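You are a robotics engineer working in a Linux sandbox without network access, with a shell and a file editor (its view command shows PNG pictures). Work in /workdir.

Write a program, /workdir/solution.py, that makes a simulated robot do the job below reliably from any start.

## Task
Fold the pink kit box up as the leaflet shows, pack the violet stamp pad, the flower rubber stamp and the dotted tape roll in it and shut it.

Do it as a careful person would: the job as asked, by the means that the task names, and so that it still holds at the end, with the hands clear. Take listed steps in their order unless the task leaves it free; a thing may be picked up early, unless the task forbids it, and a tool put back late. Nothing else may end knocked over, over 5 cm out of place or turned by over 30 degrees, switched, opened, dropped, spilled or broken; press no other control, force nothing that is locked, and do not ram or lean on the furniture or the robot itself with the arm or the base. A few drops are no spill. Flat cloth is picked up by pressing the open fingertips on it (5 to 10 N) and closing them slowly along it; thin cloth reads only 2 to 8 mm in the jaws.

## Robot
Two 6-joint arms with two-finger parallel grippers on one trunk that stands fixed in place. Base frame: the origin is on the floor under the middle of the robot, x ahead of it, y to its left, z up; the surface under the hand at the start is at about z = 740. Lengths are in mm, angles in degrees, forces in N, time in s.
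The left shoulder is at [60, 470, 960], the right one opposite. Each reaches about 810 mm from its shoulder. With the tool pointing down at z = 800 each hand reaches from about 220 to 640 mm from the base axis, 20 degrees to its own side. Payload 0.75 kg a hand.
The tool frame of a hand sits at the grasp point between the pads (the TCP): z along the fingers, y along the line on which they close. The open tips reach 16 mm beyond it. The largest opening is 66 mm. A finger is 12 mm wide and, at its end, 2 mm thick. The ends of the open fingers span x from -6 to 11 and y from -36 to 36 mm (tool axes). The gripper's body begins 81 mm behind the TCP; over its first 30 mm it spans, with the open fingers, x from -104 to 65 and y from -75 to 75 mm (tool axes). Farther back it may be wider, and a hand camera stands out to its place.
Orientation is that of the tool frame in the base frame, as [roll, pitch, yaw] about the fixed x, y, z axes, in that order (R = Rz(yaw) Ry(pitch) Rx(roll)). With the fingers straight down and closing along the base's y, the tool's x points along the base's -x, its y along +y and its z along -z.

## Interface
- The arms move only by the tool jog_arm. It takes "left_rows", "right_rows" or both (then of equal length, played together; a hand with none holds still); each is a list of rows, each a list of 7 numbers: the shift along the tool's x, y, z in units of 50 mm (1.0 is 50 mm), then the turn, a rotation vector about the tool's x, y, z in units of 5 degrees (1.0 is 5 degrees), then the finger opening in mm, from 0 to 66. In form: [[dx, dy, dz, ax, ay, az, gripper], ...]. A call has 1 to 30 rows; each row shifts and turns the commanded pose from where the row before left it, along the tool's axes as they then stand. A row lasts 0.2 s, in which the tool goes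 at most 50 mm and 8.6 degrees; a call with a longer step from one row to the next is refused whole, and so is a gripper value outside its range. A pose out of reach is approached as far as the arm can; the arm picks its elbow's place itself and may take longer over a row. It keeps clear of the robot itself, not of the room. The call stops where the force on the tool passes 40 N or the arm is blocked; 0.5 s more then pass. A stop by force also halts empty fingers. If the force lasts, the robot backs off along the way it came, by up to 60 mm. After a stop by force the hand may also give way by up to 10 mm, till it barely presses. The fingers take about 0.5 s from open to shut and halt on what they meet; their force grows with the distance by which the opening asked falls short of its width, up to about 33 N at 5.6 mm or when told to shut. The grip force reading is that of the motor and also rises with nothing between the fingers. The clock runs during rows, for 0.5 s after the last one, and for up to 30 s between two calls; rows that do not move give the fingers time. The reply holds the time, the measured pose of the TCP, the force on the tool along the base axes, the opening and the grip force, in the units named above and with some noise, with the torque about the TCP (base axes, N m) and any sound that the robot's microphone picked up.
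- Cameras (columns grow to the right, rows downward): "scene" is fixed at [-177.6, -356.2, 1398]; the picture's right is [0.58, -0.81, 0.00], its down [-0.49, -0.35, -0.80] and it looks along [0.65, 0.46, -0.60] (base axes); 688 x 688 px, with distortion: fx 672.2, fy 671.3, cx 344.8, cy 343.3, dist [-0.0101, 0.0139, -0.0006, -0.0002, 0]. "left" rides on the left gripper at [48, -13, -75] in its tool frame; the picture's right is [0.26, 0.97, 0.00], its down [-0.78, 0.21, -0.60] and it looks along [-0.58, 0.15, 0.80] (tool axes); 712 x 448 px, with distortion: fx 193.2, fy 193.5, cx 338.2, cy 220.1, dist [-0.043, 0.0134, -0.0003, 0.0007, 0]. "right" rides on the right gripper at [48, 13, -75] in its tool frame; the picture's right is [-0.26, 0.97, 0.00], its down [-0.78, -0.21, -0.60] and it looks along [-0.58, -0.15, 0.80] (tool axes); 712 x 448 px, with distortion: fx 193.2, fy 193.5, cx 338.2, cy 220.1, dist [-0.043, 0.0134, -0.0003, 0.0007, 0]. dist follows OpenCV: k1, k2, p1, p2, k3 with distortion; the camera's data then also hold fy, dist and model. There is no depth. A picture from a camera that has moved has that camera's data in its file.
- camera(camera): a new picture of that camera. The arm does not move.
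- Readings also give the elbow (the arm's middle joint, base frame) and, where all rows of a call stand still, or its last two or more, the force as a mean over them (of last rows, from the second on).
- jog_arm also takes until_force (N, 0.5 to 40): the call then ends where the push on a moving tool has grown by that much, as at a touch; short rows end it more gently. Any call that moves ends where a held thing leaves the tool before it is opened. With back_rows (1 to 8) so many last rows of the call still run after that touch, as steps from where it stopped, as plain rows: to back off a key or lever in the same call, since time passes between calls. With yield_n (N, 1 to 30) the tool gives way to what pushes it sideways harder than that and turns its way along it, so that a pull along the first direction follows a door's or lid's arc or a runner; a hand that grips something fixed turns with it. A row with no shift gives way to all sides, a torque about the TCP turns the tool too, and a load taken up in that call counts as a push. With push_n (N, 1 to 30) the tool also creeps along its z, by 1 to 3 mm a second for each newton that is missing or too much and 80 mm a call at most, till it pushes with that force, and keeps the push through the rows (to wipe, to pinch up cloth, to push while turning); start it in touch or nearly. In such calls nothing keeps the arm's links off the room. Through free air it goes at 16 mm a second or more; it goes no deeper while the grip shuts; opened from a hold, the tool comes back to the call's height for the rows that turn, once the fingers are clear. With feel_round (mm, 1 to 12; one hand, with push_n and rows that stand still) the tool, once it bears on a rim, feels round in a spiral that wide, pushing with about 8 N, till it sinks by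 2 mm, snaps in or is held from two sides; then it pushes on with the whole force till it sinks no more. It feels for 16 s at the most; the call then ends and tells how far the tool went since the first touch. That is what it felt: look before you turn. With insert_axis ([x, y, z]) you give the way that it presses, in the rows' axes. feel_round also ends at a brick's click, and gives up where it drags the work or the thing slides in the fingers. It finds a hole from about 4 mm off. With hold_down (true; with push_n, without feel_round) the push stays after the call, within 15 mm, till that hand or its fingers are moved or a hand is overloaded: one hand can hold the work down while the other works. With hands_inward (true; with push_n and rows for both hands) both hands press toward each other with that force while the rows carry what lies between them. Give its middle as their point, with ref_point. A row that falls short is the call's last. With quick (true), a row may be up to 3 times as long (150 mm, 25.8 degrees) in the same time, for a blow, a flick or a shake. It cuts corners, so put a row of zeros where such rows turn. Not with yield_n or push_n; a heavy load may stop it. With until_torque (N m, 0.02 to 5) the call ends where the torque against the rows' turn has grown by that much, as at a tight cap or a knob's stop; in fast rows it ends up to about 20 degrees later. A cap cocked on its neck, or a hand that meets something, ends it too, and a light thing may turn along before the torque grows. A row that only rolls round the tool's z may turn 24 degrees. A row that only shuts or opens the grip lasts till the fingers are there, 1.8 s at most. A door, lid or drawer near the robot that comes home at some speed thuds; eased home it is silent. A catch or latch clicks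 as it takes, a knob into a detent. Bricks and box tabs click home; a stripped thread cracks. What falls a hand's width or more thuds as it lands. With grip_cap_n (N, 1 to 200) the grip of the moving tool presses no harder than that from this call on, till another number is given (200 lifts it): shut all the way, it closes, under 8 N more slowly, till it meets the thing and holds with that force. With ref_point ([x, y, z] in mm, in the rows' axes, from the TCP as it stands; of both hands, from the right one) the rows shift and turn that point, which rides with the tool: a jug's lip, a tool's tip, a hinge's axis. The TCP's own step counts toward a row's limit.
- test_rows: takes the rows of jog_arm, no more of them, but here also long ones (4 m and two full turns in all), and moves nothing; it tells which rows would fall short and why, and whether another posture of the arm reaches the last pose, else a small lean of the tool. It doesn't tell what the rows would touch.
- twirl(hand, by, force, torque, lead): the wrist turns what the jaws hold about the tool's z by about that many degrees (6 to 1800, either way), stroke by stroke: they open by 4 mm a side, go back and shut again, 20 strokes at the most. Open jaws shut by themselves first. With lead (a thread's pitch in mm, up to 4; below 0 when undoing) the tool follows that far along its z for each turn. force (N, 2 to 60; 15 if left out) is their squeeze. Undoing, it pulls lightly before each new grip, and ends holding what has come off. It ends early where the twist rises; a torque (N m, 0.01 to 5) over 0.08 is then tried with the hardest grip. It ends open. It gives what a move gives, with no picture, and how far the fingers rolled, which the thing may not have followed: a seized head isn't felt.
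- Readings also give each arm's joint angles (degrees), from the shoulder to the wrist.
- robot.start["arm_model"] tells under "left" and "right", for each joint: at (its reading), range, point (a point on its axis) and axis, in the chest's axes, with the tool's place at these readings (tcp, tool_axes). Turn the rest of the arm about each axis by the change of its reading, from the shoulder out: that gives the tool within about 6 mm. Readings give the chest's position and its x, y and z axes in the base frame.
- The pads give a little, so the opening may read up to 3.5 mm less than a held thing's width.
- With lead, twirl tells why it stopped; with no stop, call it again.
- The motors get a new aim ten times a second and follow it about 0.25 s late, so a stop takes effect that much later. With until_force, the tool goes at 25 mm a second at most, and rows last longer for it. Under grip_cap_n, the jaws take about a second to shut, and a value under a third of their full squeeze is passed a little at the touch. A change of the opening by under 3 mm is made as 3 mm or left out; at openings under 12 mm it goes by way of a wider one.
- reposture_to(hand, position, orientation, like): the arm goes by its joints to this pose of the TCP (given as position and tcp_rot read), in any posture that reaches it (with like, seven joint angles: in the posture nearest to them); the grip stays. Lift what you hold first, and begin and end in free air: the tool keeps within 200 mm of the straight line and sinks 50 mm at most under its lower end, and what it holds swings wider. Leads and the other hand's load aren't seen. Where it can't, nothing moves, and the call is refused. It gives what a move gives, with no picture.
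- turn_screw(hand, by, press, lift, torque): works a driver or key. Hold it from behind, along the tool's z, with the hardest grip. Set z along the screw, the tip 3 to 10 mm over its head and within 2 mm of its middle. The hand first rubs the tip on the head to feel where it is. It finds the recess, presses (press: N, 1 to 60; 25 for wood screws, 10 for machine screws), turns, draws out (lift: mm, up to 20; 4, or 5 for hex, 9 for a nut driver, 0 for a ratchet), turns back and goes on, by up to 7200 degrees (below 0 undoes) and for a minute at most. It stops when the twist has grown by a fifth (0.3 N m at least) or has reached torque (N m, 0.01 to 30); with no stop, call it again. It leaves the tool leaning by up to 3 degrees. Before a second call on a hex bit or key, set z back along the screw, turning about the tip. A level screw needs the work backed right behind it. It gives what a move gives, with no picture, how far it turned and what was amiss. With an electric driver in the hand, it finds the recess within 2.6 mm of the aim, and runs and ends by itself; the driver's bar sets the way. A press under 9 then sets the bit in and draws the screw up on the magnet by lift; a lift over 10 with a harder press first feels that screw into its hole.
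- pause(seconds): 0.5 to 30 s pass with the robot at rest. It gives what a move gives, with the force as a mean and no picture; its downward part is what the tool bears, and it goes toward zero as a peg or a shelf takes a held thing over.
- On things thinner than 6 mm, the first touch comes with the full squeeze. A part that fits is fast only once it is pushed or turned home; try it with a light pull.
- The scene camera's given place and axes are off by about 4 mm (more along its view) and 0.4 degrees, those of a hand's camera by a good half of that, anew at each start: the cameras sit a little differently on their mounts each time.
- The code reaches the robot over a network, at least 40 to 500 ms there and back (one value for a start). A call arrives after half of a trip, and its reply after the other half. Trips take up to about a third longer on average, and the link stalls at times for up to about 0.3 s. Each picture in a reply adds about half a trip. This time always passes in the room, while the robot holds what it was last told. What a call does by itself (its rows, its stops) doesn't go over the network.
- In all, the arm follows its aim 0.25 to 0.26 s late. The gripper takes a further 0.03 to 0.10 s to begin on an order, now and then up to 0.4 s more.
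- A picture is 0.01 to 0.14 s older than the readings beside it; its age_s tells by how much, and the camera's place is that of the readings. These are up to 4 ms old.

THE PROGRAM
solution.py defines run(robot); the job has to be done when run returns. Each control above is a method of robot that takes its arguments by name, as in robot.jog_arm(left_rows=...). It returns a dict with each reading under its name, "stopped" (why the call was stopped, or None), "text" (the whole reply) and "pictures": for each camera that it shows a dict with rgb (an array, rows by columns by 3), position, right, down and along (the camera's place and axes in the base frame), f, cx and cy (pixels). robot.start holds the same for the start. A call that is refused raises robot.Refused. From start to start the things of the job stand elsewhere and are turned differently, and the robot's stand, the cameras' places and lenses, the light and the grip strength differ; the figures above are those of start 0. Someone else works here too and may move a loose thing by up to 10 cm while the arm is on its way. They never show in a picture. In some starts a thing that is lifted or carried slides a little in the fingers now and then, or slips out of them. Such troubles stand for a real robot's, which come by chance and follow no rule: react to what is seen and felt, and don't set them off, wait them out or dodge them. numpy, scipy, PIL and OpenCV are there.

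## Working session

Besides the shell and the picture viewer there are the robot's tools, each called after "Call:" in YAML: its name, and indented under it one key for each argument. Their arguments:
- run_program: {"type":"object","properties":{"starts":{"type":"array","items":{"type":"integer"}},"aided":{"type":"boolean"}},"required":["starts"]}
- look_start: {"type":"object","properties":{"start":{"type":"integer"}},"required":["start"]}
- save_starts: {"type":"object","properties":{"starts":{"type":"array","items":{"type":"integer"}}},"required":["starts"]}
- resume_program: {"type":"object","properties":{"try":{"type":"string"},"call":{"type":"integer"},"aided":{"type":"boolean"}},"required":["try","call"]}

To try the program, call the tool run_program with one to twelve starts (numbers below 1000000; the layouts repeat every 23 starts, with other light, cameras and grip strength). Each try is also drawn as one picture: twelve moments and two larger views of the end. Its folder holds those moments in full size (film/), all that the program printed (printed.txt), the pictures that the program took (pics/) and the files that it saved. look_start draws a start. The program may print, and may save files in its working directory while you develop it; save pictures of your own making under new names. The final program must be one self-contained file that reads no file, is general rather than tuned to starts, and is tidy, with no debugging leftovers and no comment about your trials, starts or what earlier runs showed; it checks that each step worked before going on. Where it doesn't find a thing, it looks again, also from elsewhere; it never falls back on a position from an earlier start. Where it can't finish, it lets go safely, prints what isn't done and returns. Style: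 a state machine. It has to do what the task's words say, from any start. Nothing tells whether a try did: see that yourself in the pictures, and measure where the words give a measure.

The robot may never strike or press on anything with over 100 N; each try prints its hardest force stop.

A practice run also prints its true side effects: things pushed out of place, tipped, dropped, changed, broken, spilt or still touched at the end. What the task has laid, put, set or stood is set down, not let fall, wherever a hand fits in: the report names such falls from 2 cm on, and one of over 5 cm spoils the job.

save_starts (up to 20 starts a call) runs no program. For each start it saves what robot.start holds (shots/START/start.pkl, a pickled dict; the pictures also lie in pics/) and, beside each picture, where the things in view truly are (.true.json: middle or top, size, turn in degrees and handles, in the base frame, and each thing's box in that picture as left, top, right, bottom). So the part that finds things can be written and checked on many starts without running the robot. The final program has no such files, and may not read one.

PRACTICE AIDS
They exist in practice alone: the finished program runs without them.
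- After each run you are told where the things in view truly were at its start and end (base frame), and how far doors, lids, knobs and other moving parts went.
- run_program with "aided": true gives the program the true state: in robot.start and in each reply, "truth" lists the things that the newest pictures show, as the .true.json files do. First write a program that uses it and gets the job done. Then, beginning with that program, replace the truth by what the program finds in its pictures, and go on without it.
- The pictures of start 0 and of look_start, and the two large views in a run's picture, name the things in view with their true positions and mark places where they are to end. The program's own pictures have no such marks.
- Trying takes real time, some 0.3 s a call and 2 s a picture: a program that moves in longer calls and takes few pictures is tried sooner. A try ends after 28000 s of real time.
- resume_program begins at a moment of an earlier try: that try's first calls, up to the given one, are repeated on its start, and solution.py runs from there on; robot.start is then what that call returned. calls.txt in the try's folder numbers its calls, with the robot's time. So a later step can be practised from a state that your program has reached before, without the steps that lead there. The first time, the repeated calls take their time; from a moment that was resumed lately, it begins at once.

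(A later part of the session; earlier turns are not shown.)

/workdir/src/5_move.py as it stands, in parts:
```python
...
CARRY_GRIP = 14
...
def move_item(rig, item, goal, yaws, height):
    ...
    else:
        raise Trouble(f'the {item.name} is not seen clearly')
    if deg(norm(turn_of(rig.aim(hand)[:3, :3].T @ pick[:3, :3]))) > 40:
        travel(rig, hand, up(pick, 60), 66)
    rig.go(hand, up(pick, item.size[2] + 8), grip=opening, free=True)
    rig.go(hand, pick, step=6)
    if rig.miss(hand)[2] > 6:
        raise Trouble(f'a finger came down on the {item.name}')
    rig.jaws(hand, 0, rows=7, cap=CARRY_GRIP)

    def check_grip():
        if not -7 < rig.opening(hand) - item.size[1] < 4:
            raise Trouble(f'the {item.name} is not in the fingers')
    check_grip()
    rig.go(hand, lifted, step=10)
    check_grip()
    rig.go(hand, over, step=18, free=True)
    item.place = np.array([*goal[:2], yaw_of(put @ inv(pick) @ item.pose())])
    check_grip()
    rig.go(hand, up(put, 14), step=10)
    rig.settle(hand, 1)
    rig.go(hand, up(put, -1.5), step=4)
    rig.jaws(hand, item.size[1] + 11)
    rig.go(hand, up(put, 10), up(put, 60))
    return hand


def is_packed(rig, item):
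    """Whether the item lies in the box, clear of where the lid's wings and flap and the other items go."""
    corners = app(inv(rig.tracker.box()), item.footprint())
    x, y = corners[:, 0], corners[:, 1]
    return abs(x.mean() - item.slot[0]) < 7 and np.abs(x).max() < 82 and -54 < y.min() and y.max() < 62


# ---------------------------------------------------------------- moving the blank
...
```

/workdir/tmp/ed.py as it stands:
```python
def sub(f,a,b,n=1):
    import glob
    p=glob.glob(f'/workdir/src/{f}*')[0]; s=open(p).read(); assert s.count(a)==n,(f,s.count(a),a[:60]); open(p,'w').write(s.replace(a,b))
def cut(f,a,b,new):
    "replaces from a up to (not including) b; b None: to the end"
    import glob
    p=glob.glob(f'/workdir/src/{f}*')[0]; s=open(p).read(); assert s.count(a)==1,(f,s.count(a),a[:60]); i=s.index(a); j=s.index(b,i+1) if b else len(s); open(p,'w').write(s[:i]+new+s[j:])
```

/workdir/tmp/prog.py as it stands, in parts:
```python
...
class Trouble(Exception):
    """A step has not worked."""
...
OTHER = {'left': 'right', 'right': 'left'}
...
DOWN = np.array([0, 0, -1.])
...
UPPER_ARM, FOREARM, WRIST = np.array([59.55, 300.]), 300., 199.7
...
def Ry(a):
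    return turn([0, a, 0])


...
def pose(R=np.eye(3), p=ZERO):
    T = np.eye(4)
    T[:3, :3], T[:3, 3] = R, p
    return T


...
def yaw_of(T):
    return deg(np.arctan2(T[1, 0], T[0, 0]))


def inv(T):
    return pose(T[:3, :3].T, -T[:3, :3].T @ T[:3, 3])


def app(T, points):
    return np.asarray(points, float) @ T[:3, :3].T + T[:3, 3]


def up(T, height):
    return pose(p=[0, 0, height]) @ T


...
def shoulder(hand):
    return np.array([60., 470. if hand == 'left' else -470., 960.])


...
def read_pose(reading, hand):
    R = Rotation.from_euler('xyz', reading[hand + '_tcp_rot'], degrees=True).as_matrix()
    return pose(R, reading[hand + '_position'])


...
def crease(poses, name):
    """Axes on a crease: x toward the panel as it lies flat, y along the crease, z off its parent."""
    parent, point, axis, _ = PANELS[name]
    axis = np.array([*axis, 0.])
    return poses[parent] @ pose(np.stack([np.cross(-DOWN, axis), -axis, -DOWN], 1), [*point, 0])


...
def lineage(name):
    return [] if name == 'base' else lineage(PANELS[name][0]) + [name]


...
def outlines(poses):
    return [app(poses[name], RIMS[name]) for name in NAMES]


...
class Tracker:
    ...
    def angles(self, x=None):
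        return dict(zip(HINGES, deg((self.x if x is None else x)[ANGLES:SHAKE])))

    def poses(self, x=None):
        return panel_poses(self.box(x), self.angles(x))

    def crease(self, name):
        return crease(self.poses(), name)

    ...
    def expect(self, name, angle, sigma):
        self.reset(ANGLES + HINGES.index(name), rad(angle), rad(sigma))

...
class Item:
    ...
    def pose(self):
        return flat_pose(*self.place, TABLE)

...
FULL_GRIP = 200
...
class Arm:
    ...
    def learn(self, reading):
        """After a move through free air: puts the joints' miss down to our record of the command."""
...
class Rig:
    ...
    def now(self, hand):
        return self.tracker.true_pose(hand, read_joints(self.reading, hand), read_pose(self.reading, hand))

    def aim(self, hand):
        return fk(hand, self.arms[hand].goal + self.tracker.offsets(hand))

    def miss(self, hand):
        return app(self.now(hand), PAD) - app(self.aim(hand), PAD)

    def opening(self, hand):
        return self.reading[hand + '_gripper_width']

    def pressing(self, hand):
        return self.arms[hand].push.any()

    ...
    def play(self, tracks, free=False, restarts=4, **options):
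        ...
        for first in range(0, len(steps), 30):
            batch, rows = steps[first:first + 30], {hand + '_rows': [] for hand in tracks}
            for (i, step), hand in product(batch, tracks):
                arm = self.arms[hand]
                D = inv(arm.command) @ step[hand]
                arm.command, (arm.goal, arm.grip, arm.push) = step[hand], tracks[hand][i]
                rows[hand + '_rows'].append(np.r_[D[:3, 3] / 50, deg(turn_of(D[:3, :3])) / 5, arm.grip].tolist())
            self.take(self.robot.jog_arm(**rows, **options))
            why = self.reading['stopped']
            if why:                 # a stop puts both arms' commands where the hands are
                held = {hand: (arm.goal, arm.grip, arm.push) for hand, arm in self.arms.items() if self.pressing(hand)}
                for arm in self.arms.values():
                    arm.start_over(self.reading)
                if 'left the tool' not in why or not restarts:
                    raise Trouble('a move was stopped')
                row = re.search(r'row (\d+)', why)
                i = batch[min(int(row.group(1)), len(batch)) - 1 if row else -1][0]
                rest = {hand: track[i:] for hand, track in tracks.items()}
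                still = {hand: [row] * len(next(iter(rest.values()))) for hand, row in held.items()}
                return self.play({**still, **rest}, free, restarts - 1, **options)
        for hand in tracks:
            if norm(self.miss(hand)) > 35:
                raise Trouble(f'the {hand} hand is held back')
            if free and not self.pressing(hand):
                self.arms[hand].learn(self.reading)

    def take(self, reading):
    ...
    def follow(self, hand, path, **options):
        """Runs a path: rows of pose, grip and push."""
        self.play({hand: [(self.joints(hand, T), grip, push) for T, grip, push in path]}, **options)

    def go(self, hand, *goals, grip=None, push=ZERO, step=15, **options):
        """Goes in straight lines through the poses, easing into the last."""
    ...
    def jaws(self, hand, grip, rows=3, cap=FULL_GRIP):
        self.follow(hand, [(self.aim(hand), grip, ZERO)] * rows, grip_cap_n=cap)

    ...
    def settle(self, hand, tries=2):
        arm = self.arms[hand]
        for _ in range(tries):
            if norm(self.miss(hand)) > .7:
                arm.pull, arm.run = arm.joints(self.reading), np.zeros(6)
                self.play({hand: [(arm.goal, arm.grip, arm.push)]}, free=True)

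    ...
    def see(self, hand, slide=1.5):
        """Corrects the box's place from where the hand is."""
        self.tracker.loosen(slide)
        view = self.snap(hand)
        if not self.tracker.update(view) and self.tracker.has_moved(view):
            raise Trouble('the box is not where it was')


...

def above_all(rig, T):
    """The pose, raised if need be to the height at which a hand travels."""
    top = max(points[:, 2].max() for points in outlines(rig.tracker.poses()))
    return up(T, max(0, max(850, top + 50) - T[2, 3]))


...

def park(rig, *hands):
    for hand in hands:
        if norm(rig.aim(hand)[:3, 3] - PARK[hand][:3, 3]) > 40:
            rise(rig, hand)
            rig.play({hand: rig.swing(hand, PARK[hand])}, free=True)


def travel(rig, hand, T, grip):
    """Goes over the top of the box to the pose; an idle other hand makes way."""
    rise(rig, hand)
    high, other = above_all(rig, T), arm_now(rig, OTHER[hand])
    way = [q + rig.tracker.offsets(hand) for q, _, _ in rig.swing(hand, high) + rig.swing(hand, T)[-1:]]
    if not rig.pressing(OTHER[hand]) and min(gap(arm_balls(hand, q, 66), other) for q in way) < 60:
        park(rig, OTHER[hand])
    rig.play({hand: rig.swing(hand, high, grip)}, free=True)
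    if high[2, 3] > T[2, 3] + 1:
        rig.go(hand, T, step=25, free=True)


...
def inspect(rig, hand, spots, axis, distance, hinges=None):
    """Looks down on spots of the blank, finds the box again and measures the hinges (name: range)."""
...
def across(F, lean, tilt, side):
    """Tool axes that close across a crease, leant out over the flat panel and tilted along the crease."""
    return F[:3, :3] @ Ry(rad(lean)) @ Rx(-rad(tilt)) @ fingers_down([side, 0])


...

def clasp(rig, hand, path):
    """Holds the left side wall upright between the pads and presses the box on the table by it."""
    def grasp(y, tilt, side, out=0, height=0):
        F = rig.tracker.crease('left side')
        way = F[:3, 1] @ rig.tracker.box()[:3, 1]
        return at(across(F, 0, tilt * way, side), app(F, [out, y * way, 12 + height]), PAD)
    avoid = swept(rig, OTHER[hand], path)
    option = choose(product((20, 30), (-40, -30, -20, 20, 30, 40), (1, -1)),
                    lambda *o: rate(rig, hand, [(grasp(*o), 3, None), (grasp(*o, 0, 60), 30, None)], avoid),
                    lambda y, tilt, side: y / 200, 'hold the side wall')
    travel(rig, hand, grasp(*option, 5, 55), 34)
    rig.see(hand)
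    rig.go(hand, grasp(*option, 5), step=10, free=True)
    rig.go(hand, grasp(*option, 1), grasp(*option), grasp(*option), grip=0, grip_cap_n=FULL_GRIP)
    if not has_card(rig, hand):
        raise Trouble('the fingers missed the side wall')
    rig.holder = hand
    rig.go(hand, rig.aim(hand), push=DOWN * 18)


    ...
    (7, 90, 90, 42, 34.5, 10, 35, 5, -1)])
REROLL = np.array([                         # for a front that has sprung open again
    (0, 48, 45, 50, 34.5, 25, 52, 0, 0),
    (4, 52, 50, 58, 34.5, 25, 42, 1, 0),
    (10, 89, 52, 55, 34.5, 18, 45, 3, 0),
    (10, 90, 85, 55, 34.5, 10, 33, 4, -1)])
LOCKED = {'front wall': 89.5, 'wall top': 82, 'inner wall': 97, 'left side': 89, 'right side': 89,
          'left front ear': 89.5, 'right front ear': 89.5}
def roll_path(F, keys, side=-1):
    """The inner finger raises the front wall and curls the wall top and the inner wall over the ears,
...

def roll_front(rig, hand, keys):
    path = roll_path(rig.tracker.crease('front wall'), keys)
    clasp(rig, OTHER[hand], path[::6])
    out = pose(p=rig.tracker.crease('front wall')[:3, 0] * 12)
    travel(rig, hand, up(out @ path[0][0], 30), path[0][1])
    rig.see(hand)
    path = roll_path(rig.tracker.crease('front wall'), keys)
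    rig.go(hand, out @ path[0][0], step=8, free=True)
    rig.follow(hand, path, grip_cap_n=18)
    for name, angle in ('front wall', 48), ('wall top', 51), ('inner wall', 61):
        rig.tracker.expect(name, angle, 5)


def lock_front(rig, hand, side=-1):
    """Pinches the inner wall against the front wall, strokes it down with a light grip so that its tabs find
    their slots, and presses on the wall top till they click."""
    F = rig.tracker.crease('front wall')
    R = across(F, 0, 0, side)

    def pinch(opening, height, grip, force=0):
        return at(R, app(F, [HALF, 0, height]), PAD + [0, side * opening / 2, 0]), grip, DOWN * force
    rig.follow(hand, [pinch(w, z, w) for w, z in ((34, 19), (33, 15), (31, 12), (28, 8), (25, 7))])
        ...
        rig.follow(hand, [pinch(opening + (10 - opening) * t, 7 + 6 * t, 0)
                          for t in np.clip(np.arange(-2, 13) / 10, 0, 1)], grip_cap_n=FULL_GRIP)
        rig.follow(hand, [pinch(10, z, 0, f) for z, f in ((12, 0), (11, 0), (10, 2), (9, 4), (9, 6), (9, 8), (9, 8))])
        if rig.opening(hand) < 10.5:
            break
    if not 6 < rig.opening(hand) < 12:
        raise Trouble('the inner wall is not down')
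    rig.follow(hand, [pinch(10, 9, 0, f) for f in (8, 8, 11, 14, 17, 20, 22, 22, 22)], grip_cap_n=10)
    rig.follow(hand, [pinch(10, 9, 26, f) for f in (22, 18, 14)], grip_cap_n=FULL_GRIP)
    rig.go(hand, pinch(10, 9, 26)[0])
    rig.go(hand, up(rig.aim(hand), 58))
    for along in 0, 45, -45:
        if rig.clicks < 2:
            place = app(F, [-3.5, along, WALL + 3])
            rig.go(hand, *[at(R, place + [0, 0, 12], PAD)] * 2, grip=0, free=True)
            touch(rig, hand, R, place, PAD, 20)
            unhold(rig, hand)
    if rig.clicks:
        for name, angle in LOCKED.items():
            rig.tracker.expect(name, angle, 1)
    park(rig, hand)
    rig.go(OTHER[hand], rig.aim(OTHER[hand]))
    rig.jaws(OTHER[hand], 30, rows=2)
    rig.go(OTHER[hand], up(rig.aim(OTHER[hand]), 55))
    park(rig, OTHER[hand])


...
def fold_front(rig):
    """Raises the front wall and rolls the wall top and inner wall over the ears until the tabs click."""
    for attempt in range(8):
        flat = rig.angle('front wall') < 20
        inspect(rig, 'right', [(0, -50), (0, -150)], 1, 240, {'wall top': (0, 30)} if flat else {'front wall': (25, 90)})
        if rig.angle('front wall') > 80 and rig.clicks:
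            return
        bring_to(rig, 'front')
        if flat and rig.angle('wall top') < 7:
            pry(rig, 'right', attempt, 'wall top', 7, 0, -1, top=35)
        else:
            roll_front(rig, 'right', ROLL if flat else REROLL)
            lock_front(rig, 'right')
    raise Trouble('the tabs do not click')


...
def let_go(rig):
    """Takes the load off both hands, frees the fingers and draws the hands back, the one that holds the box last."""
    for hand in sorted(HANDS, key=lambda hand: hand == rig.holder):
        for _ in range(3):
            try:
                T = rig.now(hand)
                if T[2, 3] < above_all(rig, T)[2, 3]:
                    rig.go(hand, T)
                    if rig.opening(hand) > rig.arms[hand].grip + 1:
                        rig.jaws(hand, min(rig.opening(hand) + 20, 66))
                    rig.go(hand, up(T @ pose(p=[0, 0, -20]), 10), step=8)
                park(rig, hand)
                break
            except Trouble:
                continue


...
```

```bash
cd /workdir; sed -n 1,310p src/2_vision.py
```

```text
# ---------------------------------------------------------------- pictures

CARD_COLOUR = np.array([.4117, .2957, .2927])
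CELL = 4.                           # the plan of the table: rows go along x, columns along y
PLAN_X, PLAN_Y = np.arange(120, 780, CELL), np.arange(-600, 600, CELL)
PLAN = np.stack(np.meshgrid(PLAN_X, PLAN_Y, indexing='ij'), -1)


def project(lens, camera, points):
    """Pixels of points; those far outside the view stay outside it, on their side."""
    d = app(inv(camera), points)
    z = np.maximum(d[..., 2], np.hypot(d[..., 0], d[..., 1]) / 2.8 + 1e-9)
    x, y = d[..., 0] / z, d[..., 1] / z
    k1, k2, p1, p2, k3 = lens['dist']
    r2 = x * x + y * y
    k = 1 + k1 * r2 + k2 * r2 ** 2 + k3 * r2 ** 3
    return np.stack([lens['f'] * (x * k + 2 * p1 * x * y + p2 * (r2 + 2 * x * x)) + lens['cx'],
                     lens['fy'] * (y * k + p1 * (r2 + 2 * y * y) + 2 * p2 * x * y) + lens['cy']], -1)


def sample(image, pixels, order=1):
    return map_coordinates(image, [pixels[..., 1], pixels[..., 0]], order=order, mode='nearest')


def peaks(profiles, places):
    """Place and height of each profile's peak."""
    j, i = np.clip(profiles.argmax(1), 1, profiles.shape[1] - 2), np.arange(len(profiles))
    a, b, c = profiles[i, j - 1], profiles[i, j], profiles[i, j + 1]
    shift = np.clip(.5 * (a - c) / np.minimum(a - 2 * b + c, -1e-9), -.5, .5)
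    return places[j] + (places[1] - places[0]) * shift, b


def climb(score, start, steps, halvings):
    """Raises the score by changing one number at a time, in ever smaller steps."""
    best, top = np.array(start, float), score(start)
    for scale in .5 ** np.arange(halvings):
        for _ in range(12):
            before = top
            for step in np.r_[np.diag(steps), -np.diag(steps)] * scale:
                value = score(best + step)
                if value > top:
                    best, top = best + step, value
            if top == before:
                break
    return best, top


def on_plan(shapes):
    """The cells of the plan under the outlines."""
    mask = np.zeros(PLAN.shape[:2], np.uint8)
    for points in shapes:
        cells = (points[:, 1::-1] - [PLAN_Y[0], PLAN_X[0]]) / CELL
        cv2.fillPoly(mask, [np.round(cells * 16).astype(np.int32)], 1, shift=4)
    return mask > 0


def plan_value(layer, points):
    return sample(layer, (np.asarray(points)[..., 1::-1] - [PLAN_Y[0], PLAN_X[0]]) / CELL)


def distance_to(mask):
    return distance_transform_edt(~mask) * CELL if mask.any() else np.full(mask.shape, 999.)


class View:
    """A hand camera's picture with the arm's readings, and the hues that tell things apart."""

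    def __init__(self, hand, picture, reading, gains):
        self.hand, self.lens = hand, picture
        U, _, V = np.linalg.svd(np.stack([picture['right'], picture['down'], picture['along']], 1))
        self.q, self.tool = read_joints(reading, hand), read_pose(reading, hand)
        self.mount = inv(self.tool) @ pose(U @ V, picture['position'])
        self.opening = reading[hand + '_gripper_width']
        self.rgb = cv2.GaussianBlur(picture['rgb'].astype(np.float32), (0, 0), .6) * np.float32(gains)
        total = self.rgb.sum(-1)
        self.light = total / 3
        self.red = (self.rgb[..., 0] - self.rgb[..., 1]) / (total + 20)
        self.warm = (self.rgb[..., 1] - self.rgb[..., 2]) / (total + 20)
        lit = self.light[np.abs(self.red) > .04]
        self.level = np.percentile(lit, 70) if len(lit) > 50 else 120
        dark = (self.light < .5 * self.level) & (np.abs(self.red - .005) < .045) | (self.light < .25 * self.level)
        self.dark = cv2.dilate(cv2.morphologyEx(np.uint8(dark), cv2.MORPH_OPEN, np.ones((3, 3))), np.ones((3, 3)))
        self.pink = self.red - np.maximum(self.warm - .06, 0)
        pink = self.red - np.maximum(self.warm - .045, 0) - np.maximum(-self.warm - .04, 0)
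        self.card = np.clip((pink - .035) / .04, -1, 1) * (1 - self.dark)    # 1 card, -1 not, 0 unknown

    def paint(self, camera, shapes):
        mask = np.zeros(self.light.shape, np.uint8)
        for points in shapes:
            cv2.fillPoly(mask, [np.round(project(self.lens, camera, points) * 16).astype(np.int32)], 1, shift=4)
        return mask

    def from_above(self, camera, layer, height):
        """A layer of the picture laid out on the plan; 0 where it is out of view or seen too flat."""
        points = np.dstack([PLAN, np.full(PLAN.shape[:2], height)])
        pixels = project(self.lens, camera, points).astype(np.float32)
        steep = norm(PLAN - camera[:2, 3], axis=-1) < 2 * (camera[2, 3] - height)
        return cv2.remap(layer.astype(np.float32), pixels[..., 0], pixels[..., 1], cv2.INTER_LINEAR) * steep


def total_under(layer, mask):
    return cv2.mean(layer, mask)[0] * cv2.countNonZero(mask)


# ---------------------------------------------------------------- tracking the box and the arms' errors

# The state: six joint errors and six camera errors for each arm, the box's place and turn, the hinges,
# and the shake of the one picture.
ARM, BOX, ANGLES, SHAKE, SIZE = {'left': 0, 'right': 12}, 24, 30, 44, 50
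FINGER_EDGES = [((-1.6, .2, 16), (-23.7, 6.3, -45), 14), ((7.9, 4.1, 16), (16.4, 21.2, -25), 12),
                ((0, .1, 16.3), (6, .1, 16.3), 3)]
CARRIES = np.array([[hinge in lineage(name) for hinge in HINGES] for name in NAMES])


def edge_samples():
    """Points along the panels' edges, with their outward normals, panels and edge numbers."""
    rows = []
    for k, name in enumerate(NAMES):
        corners = np.array(PANELS[name][3], float)
        for j, (a, b) in enumerate(zip(corners, np.roll(corners, -1, 0))):
            length = norm(b - a)
            for t in np.linspace(3 / length, 1 - 3 / length, int(length / 5) if length >= 8 else 0):
                rows.append(([*(a + t * (b - a)), 0], unit([b[1] - a[1], a[0] - b[0], 0]), k, 20 * k + j))
    return [np.array(column) for column in zip(*rows)]


EDGE_POINT, EDGE_NORMAL, EDGE_PANEL, EDGE_NUMBER = edge_samples()


def twists(frame, x, states):
    """Small motions of frame(x), in its own axes, per unit of each listed state."""
    back, out = inv(frame(x)), np.zeros((6, SIZE))
    for i in states:
        D = back @ frame(x + 1e-5 * np.eye(SIZE)[i])
        out[:, i] = np.array([*D[:3, 3], D[2, 1], D[0, 2], D[1, 0]]) / 1e-5
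    return out


def edge_rows(frame, points, slopes, motions):
    """How far edges that are fixed in the frame move in the picture as the frame makes these motions."""
    return np.c_[slopes @ frame[:3, :3], np.cross(points - frame[:3, 3], slopes) @ frame[:3, :3]] @ motions


def edge_pixels(view, camera, points, tangents):
    """Pixels of edge points, the edges' normals there, and pixels moved along them per mm."""
    pixels = project(view.lens, camera, points)
    G = np.stack([project(view.lens, camera, points + .01 * e) - pixels for e in np.eye(3)], -1) / .01
    t = np.einsum('nij,nj->ni', G, tangents)
    normals = np.c_[t[:, 1], -t[:, 0]] / (norm(t, axis=1)[:, None] + 1e-12)
    return pixels, normals, np.einsum('ni,nij->nj', normals, G)


class Tracker:
    """A Kalman filter that fits the card's and the fingers' outlines to the pictures."""

    def __init__(self):
        self.x, self.postures = np.zeros(SIZE), {}
        self.x[BOX:BOX + 3] = 400, 100, TABLE + HALF
        arm = [*rad([1.5, 1.5, 1.5, 3, 3, 3]), 2.5, 2.5, 3, *rad([.2] * 3)]
        self.P = np.diag(np.array(arm * 2 + [30, 30, .3, 1e-4, 1e-4, rad(6)] + [1e-4] * 20) ** 2)

    def box(self, x=None):
        b = (self.x if x is None else x)[BOX:ANGLES]
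        return pose(Rz(b[5]) @ Ry(b[4]) @ Rx(b[3]), b[:3])

    def angles(self, x=None):
        return dict(zip(HINGES, deg((self.x if x is None else x)[ANGLES:SHAKE])))

    def poses(self, x=None):
        return panel_poses(self.box(x), self.angles(x))

    def crease(self, name):
        return crease(self.poses(), name)

    def offsets(self, hand):
        return self.x[ARM[hand]:ARM[hand] + 6]

    def reset(self, i, value, sigma):
        self.x[i] = value
        self.P[i, :] = self.P[:, i] = 0
        self.P[i, i] = sigma ** 2

    def expect(self, name, angle, sigma):
        self.reset(ANGLES + HINGES.index(name), rad(angle), rad(sigma))

    def place(self, box):
        self.x[[BOX, BOX + 1, BOX + 5]] = box[0, 3], box[1, 3], rad(yaw_of(box))

    def loosen(self, shift):
        """Allows for the box having slid by about so much."""
        free = [BOX, BOX + 1, BOX + 5]
        self.P[free, free] += np.array([shift, shift, rad(shift / 3)]) ** 2

    def true_pose(self, hand, q, tool, x=None):
        errors = (self.x if x is None else x)[ARM[hand]:ARM[hand] + 6]
        return fk(hand, q + errors) @ inv(fk(hand, q)) @ tool

    def mount(self, view, x):
        errors = x[ARM[view.hand] + 6:ARM[view.hand] + 12]
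        return pose(p=errors[:3]) @ view.mount @ pose(turn(errors[3:]))

    def camera(self, view, x=None):
        x = self.x if x is None else x
        shake = pose(turn(x[SHAKE + 3:]), x[SHAKE:SHAKE + 3])
        return self.true_pose(view.hand, view.q, view.tool, x) @ self.mount(view, x) @ shake

    def finger_edges(self, view, x, reach):
        """Measures the fingers' edges: sensitivities, pixel errors and weights."""
        rows = []
        for side, (a, b, count) in product((-1, 1), FINGER_EDGES):
            a, b, core = [np.array([p[0], side * (p[1] + view.opening / 2), p[2]]) for p in (a, b, (3, 1, 0))]
            rows += [(a + t * (b - a), unit(b - a), core) for t in np.linspace(.07, .97, count)]
        points, tangents, cores = [np.array(column) for column in zip(*rows)]
        camera, first = self.mount(view, x), ARM[view.hand] + 6
        pixels, normals, slopes = edge_pixels(view, camera, points, tangents)
        sign = np.sign((normals * (pixels - project(view.lens, camera, cores))).sum(1))[:, None]
        places = np.arange(-reach - 1.5, reach + 1.6, .5)
        light = sample(view.light, pixels[:, None] + (normals * sign)[:, None] * places[:, None])
        errors, strength = peaks((light[:, 4:] - light[:, :-4]) / (light[:, :-4] + 30), places[2:-2])
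        J = -edge_rows(camera, points, slopes * sign, twists(lambda y: self.mount(view, y), x, range(first, first + 6)))
        ok = strength > .35
        return J[ok], errors[ok], np.full(ok.sum(), 3.)

    def skyline(self, view, x):
        """The card's edge points that should be seen against something else."""
        camera, poses = self.camera(view, x), self.poses(x)
        T = np.array([poses[name] for name in NAMES])[EDGE_PANEL]
        middle = np.einsum('nij,nj->ni', T[:, :3, :3], EDGE_POINT) + T[:, :3, 3]
        outward, face = np.einsum('nij,nj->ni', T[:, :3, :3], EDGE_NORMAL), T[:, :3, 2]
        sight, tangents = camera[:3, 3] - middle, np.cross(face, outward)
        lift = face * (HALF * np.sign((sight * face).sum(1)) * ((sight * outward).sum(1) <= 0))[:, None]
        points, beyond = middle + lift, np.cross(tangents, sight)
        beyond *= (np.sign((beyond * (outward + lift)).sum(1)) / (norm(beyond, axis=1) + 1e-9))[:, None]
        pixels, normals, slopes = edge_pixels(view, camera, points, tangents)
        sign = np.where((slopes * beyond).sum(1) < 0, -1, 1)[:, None]
        ok = ((pixels > 4) & (pixels < np.array(view.light.shape[::-1]) - 5)).all(1)
        ok &= sight @ camera[:3, 2] < -.35 * norm(sight, axis=1)
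        for gap in (np.full(len(ok), 2.), np.maximum(4 / (norm(slopes, axis=1) + 1e-9), 4)):
            ok[ok] = ~hidden(poses, camera[:3, 3], points[ok] + beyond[ok] * gap[ok, None])
        return [a[ok] for a in (points, pixels, normals * sign, slopes * sign, EDGE_PANEL, EDGE_NUMBER)]

    def card_edges(self, view, x, sigmas):
        """Measures the card's edges: sensitivities, pixel errors, weights, tolerances; and how many are due."""
        points, pixels, normals, slopes, panel, number = self.skyline(view, x)
        if len(points) < 10:
            return np.zeros((0, SIZE)), ZERO[:0], ZERO[:0], ZERO[:0], 0
        own, poses = [*range(ARM[view.hand], ARM[view.hand] + 12), *range(SHAKE, SIZE)], self.poses(x)
        J = edge_rows(self.box(x), points, slopes, twists(self.box, x, range(BOX, ANGLES)))
        J -= edge_rows(self.camera(view, x), points, slopes, twists(lambda y: self.camera(view, y), x, own))
        for j, name in enumerate(HINGES):
            F = crease(poses, name)
            J[:, ANGLES + j] = CARRIES[panel, j] * (np.cross(points - F[:3, 3], F[:3, 1]) * slopes).sum(1)
        reach = np.clip(sigmas * np.sqrt(((J @ self.P) * J).sum(1)), 2.5, 40)[:, None]
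        places = np.arange(-np.ceil(reach.max()) - 2, np.ceil(reach.max()) + 2.1, .5)
        line = pixels[:, None] + normals[:, None] * places[:, None]
        pink, dark, places = sample(view.pink, line), sample(view.dark, line, 0), places[2:-2]
        inner, outer = pink[:, :-4], pink[:, 4:]
        void = (dark[:, :-4] + dark[:, 4:] > 0) | (inner < .01) | (outer > .03) | (np.abs(places) > reach + 1)
        errors, strength = peaks(np.where(void, 0, inner - outer) * (1 - .3 * np.abs(places) / (reach + 1)), places)
        ok = strength > .03
        weights = 4 / (1 + np.bincount(number[ok], minlength=number.max() + 1)[number] / 4)
        due = (~dark[:, 2:-2][:, np.abs(places) < 2.6].any(1)).sum()
        return J[ok], errors[ok], weights[ok], np.maximum(reach[ok, 0] / 5, .5), due

    def update(self, view, fingers=False):
        """Takes a picture in if the model can be fitted to it, and tells whether it could."""
        joints = np.arange(6) + ARM[view.hand]
        moved = np.abs(view.q - self.postures.get(view.hand, view.q + 1)).max()
        self.P[joints, joints] += rad(.25) ** 2 * min(moved / .5, 1)
        self.postures[view.hand] = view.q
        for i, sigma in enumerate([.3] * 3 + [rad(.08)] * 3):
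            self.reset(SHAKE + i, 0, sigma)
        x = self.x
        for _ in range(3):
            x, information, view.fit = self.fit(view, x, fingers)
            if view.fit > .85:
                break
        if view.fit < .5:
            return False
        P = np.linalg.inv(information)
        self.x, self.P = x, (P + P.T) / 2
        return True

    def fit(self, view, x, fingers):
        """A robust fit from x on, in ever narrower searches; also gives the share of the edges that it meets."""
        prior = np.linalg.inv(self.P)
        for k, sigmas in enumerate((3, 2.5, 1.7, 1.2, .8, .5, .3, .15, .05)):
            J, errors, weights, tolerance, due = self.card_edges(view, x, sigmas)
            count, power, step = len(errors), 1 if k < 4 else 2, np.zeros(SIZE)
            if fingers:
                more = self.finger_edges(view, x, max(2, 12 - 2 * k))
                J, errors, weights = [np.r_[a, b] for a, b in zip((J, errors, weights), more)]
                tolerance = np.r_[tolerance, np.full(len(errors) - count, max(.5, 2.5 - .5 * k))]
            for _ in range(8):
                w = weights * (.5 / tolerance / (1 + ((errors - J @ step) / tolerance) ** 2)) ** power
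                information = J.T @ (J * w[:, None]) + prior
                step = np.linalg.solve(information, J.T @ (w * errors) - prior @ (x - self.x))
            x = x + step
        return x, information, (np.abs(errors - J @ step)[:count] < 1.2).sum() / max(due, 25)

    def search(self, view):
        """Looks for the box, folded as it is, anywhere on the table."""
        seen, found = view.from_above(self.camera(view), view.card, TABLE + HALF), []
        seen, half = np.pad(seen, 80), 80
        for yaw in range(0, 360, 5):
            shapes = outlines(panel_poses(flat_pose(PLAN_X[half], PLAN_Y[half], yaw, 0), self.angles()))
            card = on_plan(shapes)[:2 * half + 1, :2 * half + 1]
            template = card - .7 * (~card & (distance_to(card) < 24))
            _, top, _, (j, i) = cv2.minMaxLoc(cv2.matchTemplate(np.float32(seen), np.float32(template), cv2.TM_CCORR))
            found.append((top, PLAN_X[i], PLAN_Y[j], yaw))
```

```bash
cd /workdir; sed -n 310,453p src/2_vision.py; for s in 16 27 28; do echo "=== $s"; grep -E "TROUBLE|STOP|tight|fit" runs/055_start$s/dev.txt | cut -c1-150 | tr '\n' '|'; echo; done;  grep -hE "TROUBLE" runs/055_start{8,9,10,12,14}/dev.txt | grep -v "pack the" | cut -c1-200
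```

```text
            found.append((top, PLAN_X[i], PLAN_Y[j], yaw))
        self.place(flat_pose(*max(found)[1:], 0))

    def match(self, views, hinges):
        """Moves the box and the given hinges (name: range) till the model covers the pictures' pink."""
        cameras, count = [self.camera(view) for view in views], len(hinges)
        free = [BOX, BOX + 1, BOX + 5] + [ANGLES + HINGES.index(name) for name in hinges]
        low, high = rad(np.reshape(list(hinges.values()), (count, 2))).T

        def state(values):
            x = self.x.copy()
            x[free] = *values[:3], *np.clip(values[3:], low, high)
            return x

        def cover(values):
            x = state(values)
            change = norm((x - self.x)[BOX:BOX + 2]) + np.abs(deg(x - self.x)[BOX + 5:SHAKE]).sum()
            shapes = outlines(self.poses(x))
            return sum(total_under(v.card, v.paint(c, shapes)) for v, c in zip(views, cameras)) - 1.5 * change
        grid = list(product(*[np.arange(a, b + .01, rad(3 * count)) for a, b in zip(low, high)]))
        fits = [climb(cover, self.x[free], [12, 12, rad(4)] + [rad(4)] * count, 4)]
        for start in (self.x[free], fits[0][0]) if hinges else ():
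            start = max((np.r_[start[:3], angles] for angles in grid), key=cover)
            fits.append(climb(cover, start, [12, 12, rad(4)] + [rad(4)] * count, 4))
        x = state(max(fits, key=lambda fit: fit[1])[0])
        self.place(self.box(x))
        self.loosen(4)
        for name in hinges:
            self.expect(name, self.angles(x)[name], 4)

    def has_moved(self, view):
        """Whether the picture's pink puts the box somewhere else."""
        before = self.x.copy(), self.P.copy()
        self.match([view], {})
        shift = norm((self.x - before[0])[BOX:BOX + 2])
        self.x, self.P = before
        return shift > 9


# ---------------------------------------------------------------- the table and the things to pack

class Table:
    """A plan of the table top: how far it goes, and where other things stand on it."""

    def __init__(self, tracker, views):
        card = on_plan(outlines(tracker.poses()))
        ring = ~card & (distance_to(card) < 30)
        layers = [[view.from_above(tracker.camera(view), layer * (1 - view.dark), TABLE)
                   for layer in (1, view.red, view.warm, view.light / view.level)] for view in views]
        seen, red, warm, light = np.moveaxis(np.array(layers), 1, 0)
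        seen = seen > .99
        self.hue = np.median(red[seen & ring]), np.median(warm[seen & ring])
        bare = (seen & self.is_bare(red, warm)).any(0) | card
        bare = cv2.morphologyEx(bare.astype(np.uint8), cv2.MORPH_OPEN, np.ones((3, 3)))
        parts = cv2.connectedComponents(bare, connectivity=4)[1]
        hull = cv2.convexHull(np.argwhere(parts == np.median(parts[card]))[:, ::-1].astype(np.int32))
        self.top = cv2.fillConvexPoly(np.zeros_like(bare), hull, 1) > 0
        self.taken = cv2.morphologyEx(np.uint8(self.top & (bare == 0)), cv2.MORPH_OPEN, np.ones((3, 3))) > 0
        self.edge = np.median(PLAN_X[self.top[:, np.abs(PLAN_Y - 50) < 200].argmax(0)])
        white = (seen & (np.abs(red - .01) < .025) & (np.abs(warm - .03) < .04) & (light > .8)).any(0)
        white &= (bare == 0) & (PLAN[..., 0] > self.edge + 150) & (distance_to(self.top) < 60)
        patches = cv2.connectedComponents(cv2.morphologyEx(np.uint8(white), cv2.MORPH_OPEN, np.ones((8, 8))))[1]
        self.to_leaflet = distance_to((patches > 0) & (np.bincount(patches.ravel())[patches] > 250))

    def is_bare(self, red, warm):
        return (np.abs(red - self.hue[0]) < .028) & (np.abs(warm - self.hue[1]) < .035)


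def is_violet(view):
    return (view.warm < -.05) & (view.red > .01)


def is_yellow(view):
    return (view.warm > .165) & (view.red > .03)


def is_wood(view):
    return (view.warm > .06) & (view.warm <= .165) & (view.red > .025)


class Item:
    """A thing to pack: its size as it lies, its place and turn, and its place in the box."""

    def __init__(self, name, size, is_colour, slot, is_round=False):
        self.name, self.is_colour, self.slot = name, is_colour, slot
        self.flat_size = self.size = size
        self.is_round, self.place = is_round, None

    def pose(self):
        return flat_pose(*self.place, TABLE)

    def corners(self, place=None, size=None):
        length, width, height = size or self.size
        if self.is_round and length == width:
            rim = [(length / 2 * np.cos(a), width / 2 * np.sin(a)) for a in np.arange(16) * np.pi / 8]
        else:
            rim = [(x * length / 2, y * width / 2) for x, y in ((1, 1), (-1, 1), (-1, -1), (1, -1))]
        T = flat_pose(*(self.place if place is None else place), TABLE)
        return app(T, [(x, y, z) for z in (0, height) for x, y in rim])

    def footprint(self):
        corners = self.corners()
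        return corners[:len(corners) // 2]

    def radius(self):
        return norm(self.footprint()[0, :2] - self.place[:2])

    def find(self, view, camera, table, region):
        """Looks for the item in a region of the plan. Gives how well it was seen, its place and its size."""
        own = self.is_colour(view)
        others = (is_violet(view) | is_yellow(view) | is_wood(view)) & ~own
        ground = (view.card > .5) & ~own | table.is_bare(view.red, view.warm)
        votes = np.float32(own) - ground - (others if self.is_colour is is_wood else 0)
        blob = cv2.blur(view.from_above(camera, np.float32(own) - .5 * others, TABLE + 15), (11, 11)) * region
        blob *= cv2.blur(view.from_above(camera, ground, TABLE + 15), (27, 27)) > .3
        if blob.max() < .15:
            return 0, None, None

        def cover(place, size, layer=votes):
            hull = cv2.convexHull(np.float32(project(view.lens, camera, self.corners(place, size))))
            mask = cv2.fillConvexPoly(np.zeros(own.shape, np.uint8), np.int32(np.round(hull * 16)), 1, shift=4)
            return total_under(layer, mask)
        length, width, height = self.flat_size
        xy, fits = PLAN[np.unravel_index(blob.argmax(), blob.shape)], []
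        for size, weight in (self.flat_size, 1), ((length, height, width), .85):
            turns = not (self.is_round and size == self.flat_size)
            for yaw in (0, 45, 90, 135) if turns else (0,):
                place, score = climb(lambda p: cover(p, size), [*xy, yaw], [6, 6, 16 * turns], 5)
                fits.append((score * weight, tuple(place), size))
        _, place, size = max(fits)
        if plan_value(np.float32(region), [place[:2]])[0] < .5:
            return 0, None, None
        pixels = project(view.lens, camera, self.corners(place, size))
        whole = (pixels > 0).all() and (pixels < own.shape[::-1]).all()
        share = cover(place, size) / (cover(place, size, np.ones_like(votes)) + 1)
        return share * (1 if whole else .5), np.array(place), size


def kit_items():
    return [Item('stamp pad', (70, 46, 17), is_violet, (0, 3)),
            Item('rubber stamp', (42, 42, 19), is_wood, (-54, 3)),
            Item('tape roll', (45, 45, 18), is_yellow, (53, 3), is_round=True)]


=== 16
454 STOP stopped in row 6 (right hand): the held thing left the tool; the comma|564 fit left 0.67|774 TROUBLE pack the items: the tape roll is not in the fingers @ ['pack', 'g', 'move_item', 'check_grip']|
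=== 27

=== 28
388 fit right 0.68|805 fit right 0.69|
52 TROUBLE place the blank: the stamp pad is not in the fingers @ ['bring_to', 'clear_the_way', 'g', 'move_item', 'check_grip']
513 TROUBLE fold the front: a fingertip found nothing to press on @ ['fold_front', 'lock_front', 'touch']
```

```bash
cd /workdir; cat tmp/ed.py build.py; cat > tmp/e.py <<'E'
from ed import *
# reach
cut('3','def above_all(rig, T):','def park(rig','''def above_all(rig, hand, T):
    """The pose, raised if need be to the height at which a hand travels, and then drawn in to stay in reach."""
    top = max(850, 50 + max(points[:, 2].max() for points in outlines(rig.tracker.poses())))
    if T[2, 3] > top - 1:
        return T
    high = up(T, top - T[2, 3])
    x, y, z = app(high, [0, 0, -WRIST]) - shoulder(hand)
    return pose(p=np.array([x, y, 0]) * min(np.sqrt(580 ** 2 - z ** 2) / np.hypot(x, y) - 1, 0)) @ high


def rise(rig, hand):
    high = above_all(rig, hand, rig.aim(hand))
    if high[2, 3] > rig.aim(hand)[2, 3]:
        rig.go(hand, high, step=25)


''')
sub('3','high, other = above_all(rig, T), arm_now','high, other = above_all(rig, hand, T), arm_now')
sub('3','    if high[2, 3] > T[2, 3] + 1:\n','    if high[2, 3] > T[2, 3]:\n')
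sub('6','above_all(rig, T)[2, 3]','above_all(rig, hand, T)[2, 3]')
# record of the command
sub('3','''            why = self.reading['stopped']
''','''            for hand in tracks:
                if hand + ' hand out of reach' in self.reading['text']:
                    self.arms[hand].command = read_pose(self.reading, hand)
            why = self.reading['stopped']
''')
sub('3','''            if norm(self.miss(hand)) > 35:
                raise Trouble(f'the {hand} hand is held back')
            if free and not self.pressing(hand):
                self.arms[hand].learn(self.reading)
''','''            astray = norm(self.miss(hand)) > 35
            if (norm(self.reading[hand + '_ft_force']) < 20 if astray else free) and not self.pressing(hand):
                self.arms[hand].learn(self.reading)
            if astray:
                raise Trouble(f'the {hand} hand is held back')
''')
sub('4','''    rig.follow(hand, [pinch(10, 9, 26, f) for f in (22, 18, 14)], grip_cap_n=FULL_GRIP)
''','''    rig.go(hand, rig.now(hand))
    rig.jaws(hand, 26)
''')
# clasp and roll
sub('4','across(F, 0, tilt * way, side), app(F, [out','across(F, CLASP_LEAN, tilt * way, side), app(F, [out')
sub('4','def clasp(rig, hand, path):','''CLASP_LEAN = 1.3                    # outward, so that the inner wall passes the side wall's top edge


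def clasp(rig, hand, path):''')
cut('4','REROLL = np.array([','LOCKED = {','')
cut('4','def roll_front(rig, hand, keys):','def lock_front','''def reroll(front, top, inner):
    """The roll for a front that has sprung open again and stands at these angles."""
    rows = [(0, front - 4, top - 6, inner - 8, 34.5, 25, 52, 0, 0), (4, front, top, inner, 34.5, 25, 46, 1, 0),
            (10, 89, 52, max(inner - 6, 12), 34.5, 19, 46, 3, 0)]
    for count, least, lean, push in (14, 15, 15, 4), (7, 42, 10, 5):
        bend = np.clip(inner - 6, least, 55)
        rows.append((count, 90, 90, bend, 34.5, lean, np.interp(bend, (15, 42, 55), (44, 35, 31)), push, -1))
    return np.array(rows)


def roll_front(rig, hand, keys):
    """Rolls the front over the ears; where the inner wall catches on the held side wall, that is leant out."""
    other, path = OTHER[hand], roll_path(rig.tracker.crease('front wall'), keys)
    clasp(rig, other, path[::6])
    out = pose(p=rig.tracker.crease('front wall')[:3, 0] * 12)
    travel(rig, hand, up(out @ path[0][0], 30), path[0][1])
    rig.see(hand)
    path = roll_path(rig.tracker.crease('front wall'), keys)
    rig.go(hand, out @ path[0][0], step=8, free=True)
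    for name, angle in ('front wall', 50), ('wall top', 51), ('inner wall', 50):
        rig.tracker.expect(name, angle, 5)
    rig.clicks = 0
    rig.follow(hand, path, grip_cap_n=18)
    for _ in range(2):
        if rig.miss(hand)[2] > 8:
            F = rig.tracker.crease('left side')
            rig.follow(hand, path[:-22:-2])
            rig.go(other, F @ pose(Ry(rad(2.5))) @ inv(F) @ rig.aim(other), push=DOWN * 18)
            rig.follow(hand, path[-20:])
    if rig.miss(hand)[2] > 8:
        raise Trouble('the inner wall is blocked')


''')
sub('6','''        inspect(rig, 'right', [(0, -50), (0, -150)], 1, 240, {'wall top': (0, 30)} if flat else {'front wall': (25, 90)})
''','''        inspect(rig, 'right', [(0, -50), (0, -150)], 1, 240,
                {'wall top': (0, 30)} if flat else {'front wall': (25, 90), 'inner wall': (0, 100)})
''')
sub('6','''ROLL if flat else REROLL)''','''ROLL if flat else reroll(*map(rig.angle, lineage('inner wall'))))''')
# items
sub('2',"self.is_round, self.place = is_round, None","self.is_round, self.place, self.set_down = is_round, None, False")
cut('5','''    rig.jaws(hand, 0, rows=7, cap=CARRY_GRIP)''','def is_packed','''    rig.jaws(hand, 0, rows=7, cap=CARRY_GRIP)
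    item.set_down = False

    def holds():
        return -7 < rig.opening(hand) - item.size[1] < 4

    def release(T):
        rig.go(hand, up(T, -1.5), step=4)
        rig.jaws(hand, item.size[1] + 11)
        rig.go(hand, up(T, 10), up(T, 60))
    try:
        for T, step in (lifted, 10), (over, 18), (up(put, 14), 10), (up(put, 5), 4):
            if not holds():
                raise Trouble(f'the {item.name} is not in the fingers')
            rig.go(hand, T, step=step, free=T is not lifted)
        rig.settle(hand, 1)
    except Trouble:
        if holds():
            rig.go(hand, up(rig.aim(hand), lifted[2, 3] - rig.aim(hand)[2, 3]), lifted, up(pick, 14))
            release(pick)
        raise
    item.place, item.set_down = np.array([*goal[:2], yaw_of(put @ inv(pick) @ item.pose())]), holds()
    release(put)


''')
sub('5','''    """Whether the item lies in the box, clear of where the lid's wings and flap and the other items go."""''','''    """Whether the item was set down in the box, clear of where the wings, the flap and the other items go."""''')
sub('5','''    return abs(x.mean() - item.slot[0]) < 7 and np.abs(x).max() < 82 and -54 < y.min() and y.max() < 62''','''    in_slot = abs(x.mean() - item.slot[0]) < 7 and np.abs(x).max() < 82
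    return item.set_down and in_slot and -54 < y.min() and y.max() < 62''')
E
cd tmp && python3 e.py && cd .. && grep -n "def move_item" -A48 src/5_move.py
```

```text
def sub(f,a,b,n=1):
    import glob
    p=glob.glob(f'/workdir/src/{f}*')[0]; s=open(p).read(); assert s.count(a)==n,(f,s.count(a),a[:60]); open(p,'w').write(s.replace(a,b))
def cut(f,a,b,new):
    "replaces from a up to (not including) b; b None: to the end"
    import glob
    p=glob.glob(f'/workdir/src/{f}*')[0]; s=open(p).read(); assert s.count(a)==1,(f,s.count(a),a[:60]); i=s.index(a); j=s.index(b,i+1) if b else len(s); open(p,'w').write(s[:i]+new+s[j:])
import sys,glob
# build.py final | build.py [until=STATE] [resume=RUN:CALL,...] [probe=fn+fn,key,key] [x=python]
s=''.join(open(f).read() for f in sorted(glob.glob('/workdir/src/[0-9]_*.py'))); open('/workdir/tmp/prog.py','w').write(s)
o=dict(a.split('=',1) for a in sys.argv[1:] if '=' in a)
if 'final' not in sys.argv:
    r=o.get('resume'); p=o.get('probe'); s+=open('/workdir/src/tail.py').read()+f"UNTIL={o.get('until')!r}; RESUME={[e.split(':') for e in r.split(',')] if r else None!r}; PROBE={p and p.split(',')!r}\n"+o.get('x','')+'\n'
open('/workdir/solution.py','w').write(s); compile(s,'solution.py','exec'); print(len(s.splitlines()),'lines')
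72:def move_item(rig, item, goal, yaws, height):
73-    """Picks the item up, carries it the given height over the table and sets it down at the goal."""
74-    hand, opening, (pick, lifted, over, put) = plan_carry(rig, item, goal, yaws, height)
75-    for _ in range(4):
76-        looked_with, place = hand, item.place
77-        travel(rig, hand, pick @ pose(p=[-25, 0, -70]), 66)
78-        if not sight_item(rig, item, rig.snap(hand), 130):
79-            raise Trouble(f'the {item.name} is not where it was')
80-        hand, opening, (pick, lifted, over, put) = plan_carry(rig, item, goal, yaws, height)
81-        if hand == looked_with and norm(item.place[:2] - place[:2]) < 20:
82-            break
83-    else:
84-        raise Trouble(f'the {item.name} is not seen clearly')
85-    if deg(norm(turn_of(rig.aim(hand)[:3, :3].T @ pick[:3, :3]))) > 40:
86-        travel(rig, hand, up(pick, 60), 66)
87-    rig.go(hand, up(pick, item.size[2] + 8), grip=opening, free=True)
88-    rig.go(hand, pick, step=6)
89-    if rig.miss(hand)[2] > 6:
90-        raise Trouble(f'a finger came down on the {item.name}')
91-    rig.jaws(hand, 0, rows=7, cap=CARRY_GRIP)
92-    item.set_down = False
93-
94-    def holds():
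95-        return -7 < rig.opening(hand) - item.size[1] < 4
96-
97-    def release(T):
98-        rig.go(hand, up(T, -1.5), step=4)
99-        rig.jaws(hand, item.size[1] + 11)
100-        rig.go(hand, up(T, 10), up(T, 60))
101-    try:
102-        for T, step in (lifted, 10), (over, 18), (up(put, 14), 10), (up(put, 5), 4):
103-            if not holds():
104-                raise Trouble(f'the {item.name} is not in the fingers')
105-            rig.go(hand, T, step=step, free=T is not lifted)
106-        rig.settle(hand, 1)
107-    except Trouble:
108-        if holds():
109-            rig.go(hand, up(rig.aim(hand), lifted[2, 3] - rig.aim(hand)[2, 3]), lifted, up(pick, 14))
110-            release(pick)
111-        raise
112-    item.place, item.set_down = np.array([*goal[:2], yaw_of(put @ inv(pick) @ item.pose())]), holds()
113-    release(put)
114-
115-
116-def is_packed(rig, item):
117-    """Whether the item was set down in the box, clear of where the wings, the flap and the other items go."""
118-    corners = app(inv(rig.tracker.box()), item.footprint())
119-    x, y = corners[:, 0], corners[:, 1]
120-    in_slot = abs(x.mean() - item.slot[0]) < 7 and np.abs(x).max() < 82
```

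```bash
cd /workdir; cat > tmp/e.py <<'E'
from ed import *
sub('5','''(lifted, 10), (over, 18), (up(put, 14), 10), (up(put, 5), 4):''','''(lifted, 10), (over, 18), (up(put, 14), 10):''')
sub('5','free=T is not lifted','free=T is over')
sub('4','''    if rig.clicks:
        for name, angle in LOCKED.items():
            rig.tracker.expect(name, angle, 1)
''','')
sub('6','''        flat = rig.angle('front wall') < 20
''','''        for name, angle in LOCKED.items() if rig.clicks else ():
            rig.tracker.expect(name, angle, 1)
        flat = rig.angle('front wall') < 20
''')
E
cd tmp && python3 e.py && cd .. && cat > tmp/x1.py <<'E'
CLASP_LEAN=-3
PLAYP=[('roll_front+lock_front','front wall,wall top,inner,side')]
_lock=lock_front
def lock_front(rig,hand):
    global CLASP_LEAN
    if CLASP_LEAN<0:
        CLASP_LEAN=1.3; raise Trouble('forced')
    _lock(rig,hand)
E
python3 build.py "until=fold the left wing" resume=053_start6:377 "x=exec(open('/workdir/tmp/x1.py').read())"
```

```text
2053 lines
```

Call:
resume_program:
  try: "053_start6"
  call: 377
  aided: true

```text
start 6: the program ran to its end; ended at 1963 s after 561 calls; force stops 1, the hardest at 40 N; side effects: none; picture: runs/056_start6/film.png
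truly, at the start (base frame, mm): pink kit box middle [419.0, 54.0, 741.0], turned 22.0 degrees; violet stamp pad middle [342.0, -351.0, 748.0], turned -14.0 degrees; pink kit box inside top [418.0, 55.0, 743.0], turned 22.0 degrees; flower rubber stamp middle [475.0, -371.0, 749.0], turned 63.0 degrees; dotted tape roll middle [421.0, -194.0, 749.0], turned 96.0 degrees; pink kit box left side middle [311.0, 11.0, 741.0], turned to 0.0 degrees (shut 90.0, open 0.0); pink kit box left back ear middle [275.0, 100.0, 741.0], turned to 0.0 degrees (shut 90.0, open 0.0); pink kit box back wall middle [383.0, 143.0, 741.0], turned to -0.0 degrees (shut 90.0, open 0.0); pink kit box left front ear middle [347.0, -80.0, 741.0], turned to -0.0 degrees (shut 90.0, open 0.0); pink kit box front wall middle [455.0, -35.0, 741.0], turned to -0.0 degrees (shut 90.0, open 0.0); pink kit box wall top middle [465.0, -61.0, 741.0], turned to -0.0 degrees (shut 90.0, open 0.0); pink kit box inner wall middle [475.0, -87.0, 741.0], turned to -0.0 degrees (shut 90.0, open 0.0); pink kit box left lid wing middle [250.0, 191.0, 741.0], turned to 0.0 degrees (shut 90.0, open 0.0); pink kit box right side middle [527.0, 97.0, 741.0], turned to 0.0 degrees (shut 90.0, open 0.0); pink kit box lid middle [349.0, 228.0, 741.0], turned to -0.0 degrees (shut 90.0, open 0.0); pink kit box right back ear middle [491.0, 186.0, 741.0], turned to 0.0 degrees (shut 90.0, open 0.0)
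truly, at the end (base frame, mm): pink kit box middle [394.0, -55.0, 742.0], turned -3.0 degrees; violet stamp pad middle [538.0, -297.0, 748.0], turned -136.0 degrees; pink kit box inside top [394.0, -54.0, 743.0], turned -3.0 degrees; flower rubber stamp middle [475.0, -371.0, 749.0], turned 63.0 degrees; dotted tape roll middle [577.0, -377.0, 749.0], turned 95.0 degrees; red swatch pad middle [295.0, 530.0, 752.0], turned -90.0 degrees; spine bar middle [351.0, 530.0, 751.0], turned -90.0 degrees; purple swatch pad middle [419.0, 530.0, 752.0], turned -90.0 degrees; slatted paper rest middle [410.0, 530.0, 744.0], turned -90.0 degrees; pink kit box lid flap middle [408.0, 218.0, 741.0], turned to 0.0 degrees (shut 90.0, open 0.0); pink kit box wall top middle [389.0, -157.0, 784.0], turned to 30.0 degrees (shut 90.0, open 0.0); pink kit box inner wall middle [390.0, -136.0, 799.0], turned to 68.6 degrees (shut 90.0, open 0.0); orange swatch pad middle [497.0, 530.0, 752.0], turned -90.0 degrees; pink kit box left front ear middle [324.0, -122.0, 771.0], turned to 87.7 degrees (shut 90.0, open 0.0); pink kit box left lid wing middle [298.0, 140.0, 742.0], turned to 1.0 degrees (shut 90.0, open 0.0); pink kit box front wall middle [390.0, -142.0, 761.0], turned to 52.7 degrees (shut 90.0, open 0.0)
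truly, parts that move: pink kit box left side turns from 90 (shut) to 0 (open) degrees: 0 at the start, 0 to 92 on the way, 79.7 at the end; pink kit box left back ear turns from 90 (shut) to 0 (open) degrees: 0 at the start, 0 to 87.7 on the way, 87.4 at the end; pink kit box back wall turns from 90 (shut) to 0 (open) degrees: -0 at the start, -0.1 to 0.8 on the way, -0 at the end; pink kit box left front ear turns from 90 (shut) to 0 (open) degrees: -0 at the start, -0 to 124.6 on the way, 87.7 at the end; pink kit box front wall turns from 90 (shut) to 0 (open) degrees: -0 at the start, -0.1 to 91.7 on the way, 52.7 at the end; pink kit box wall top turns from 90 (shut) to 0 (open) degrees: -0 at the start, -0 to 71.1 on the way, 30 at the end; pink kit box inner wall turns from 90 (shut) to 0 (open) degrees: -0 at the start, -0 to 119.4 on the way, 68.6 at the end; pink kit box left lid wing turns from 90 (shut) to 0 (open) degrees: 0 at the start, 0 to 1 on the way, 1 at the end
Not done: fold the front, fold the left wing, fold the right wing, fold the flap, raise the back wall, pack the items, shut the lid
```

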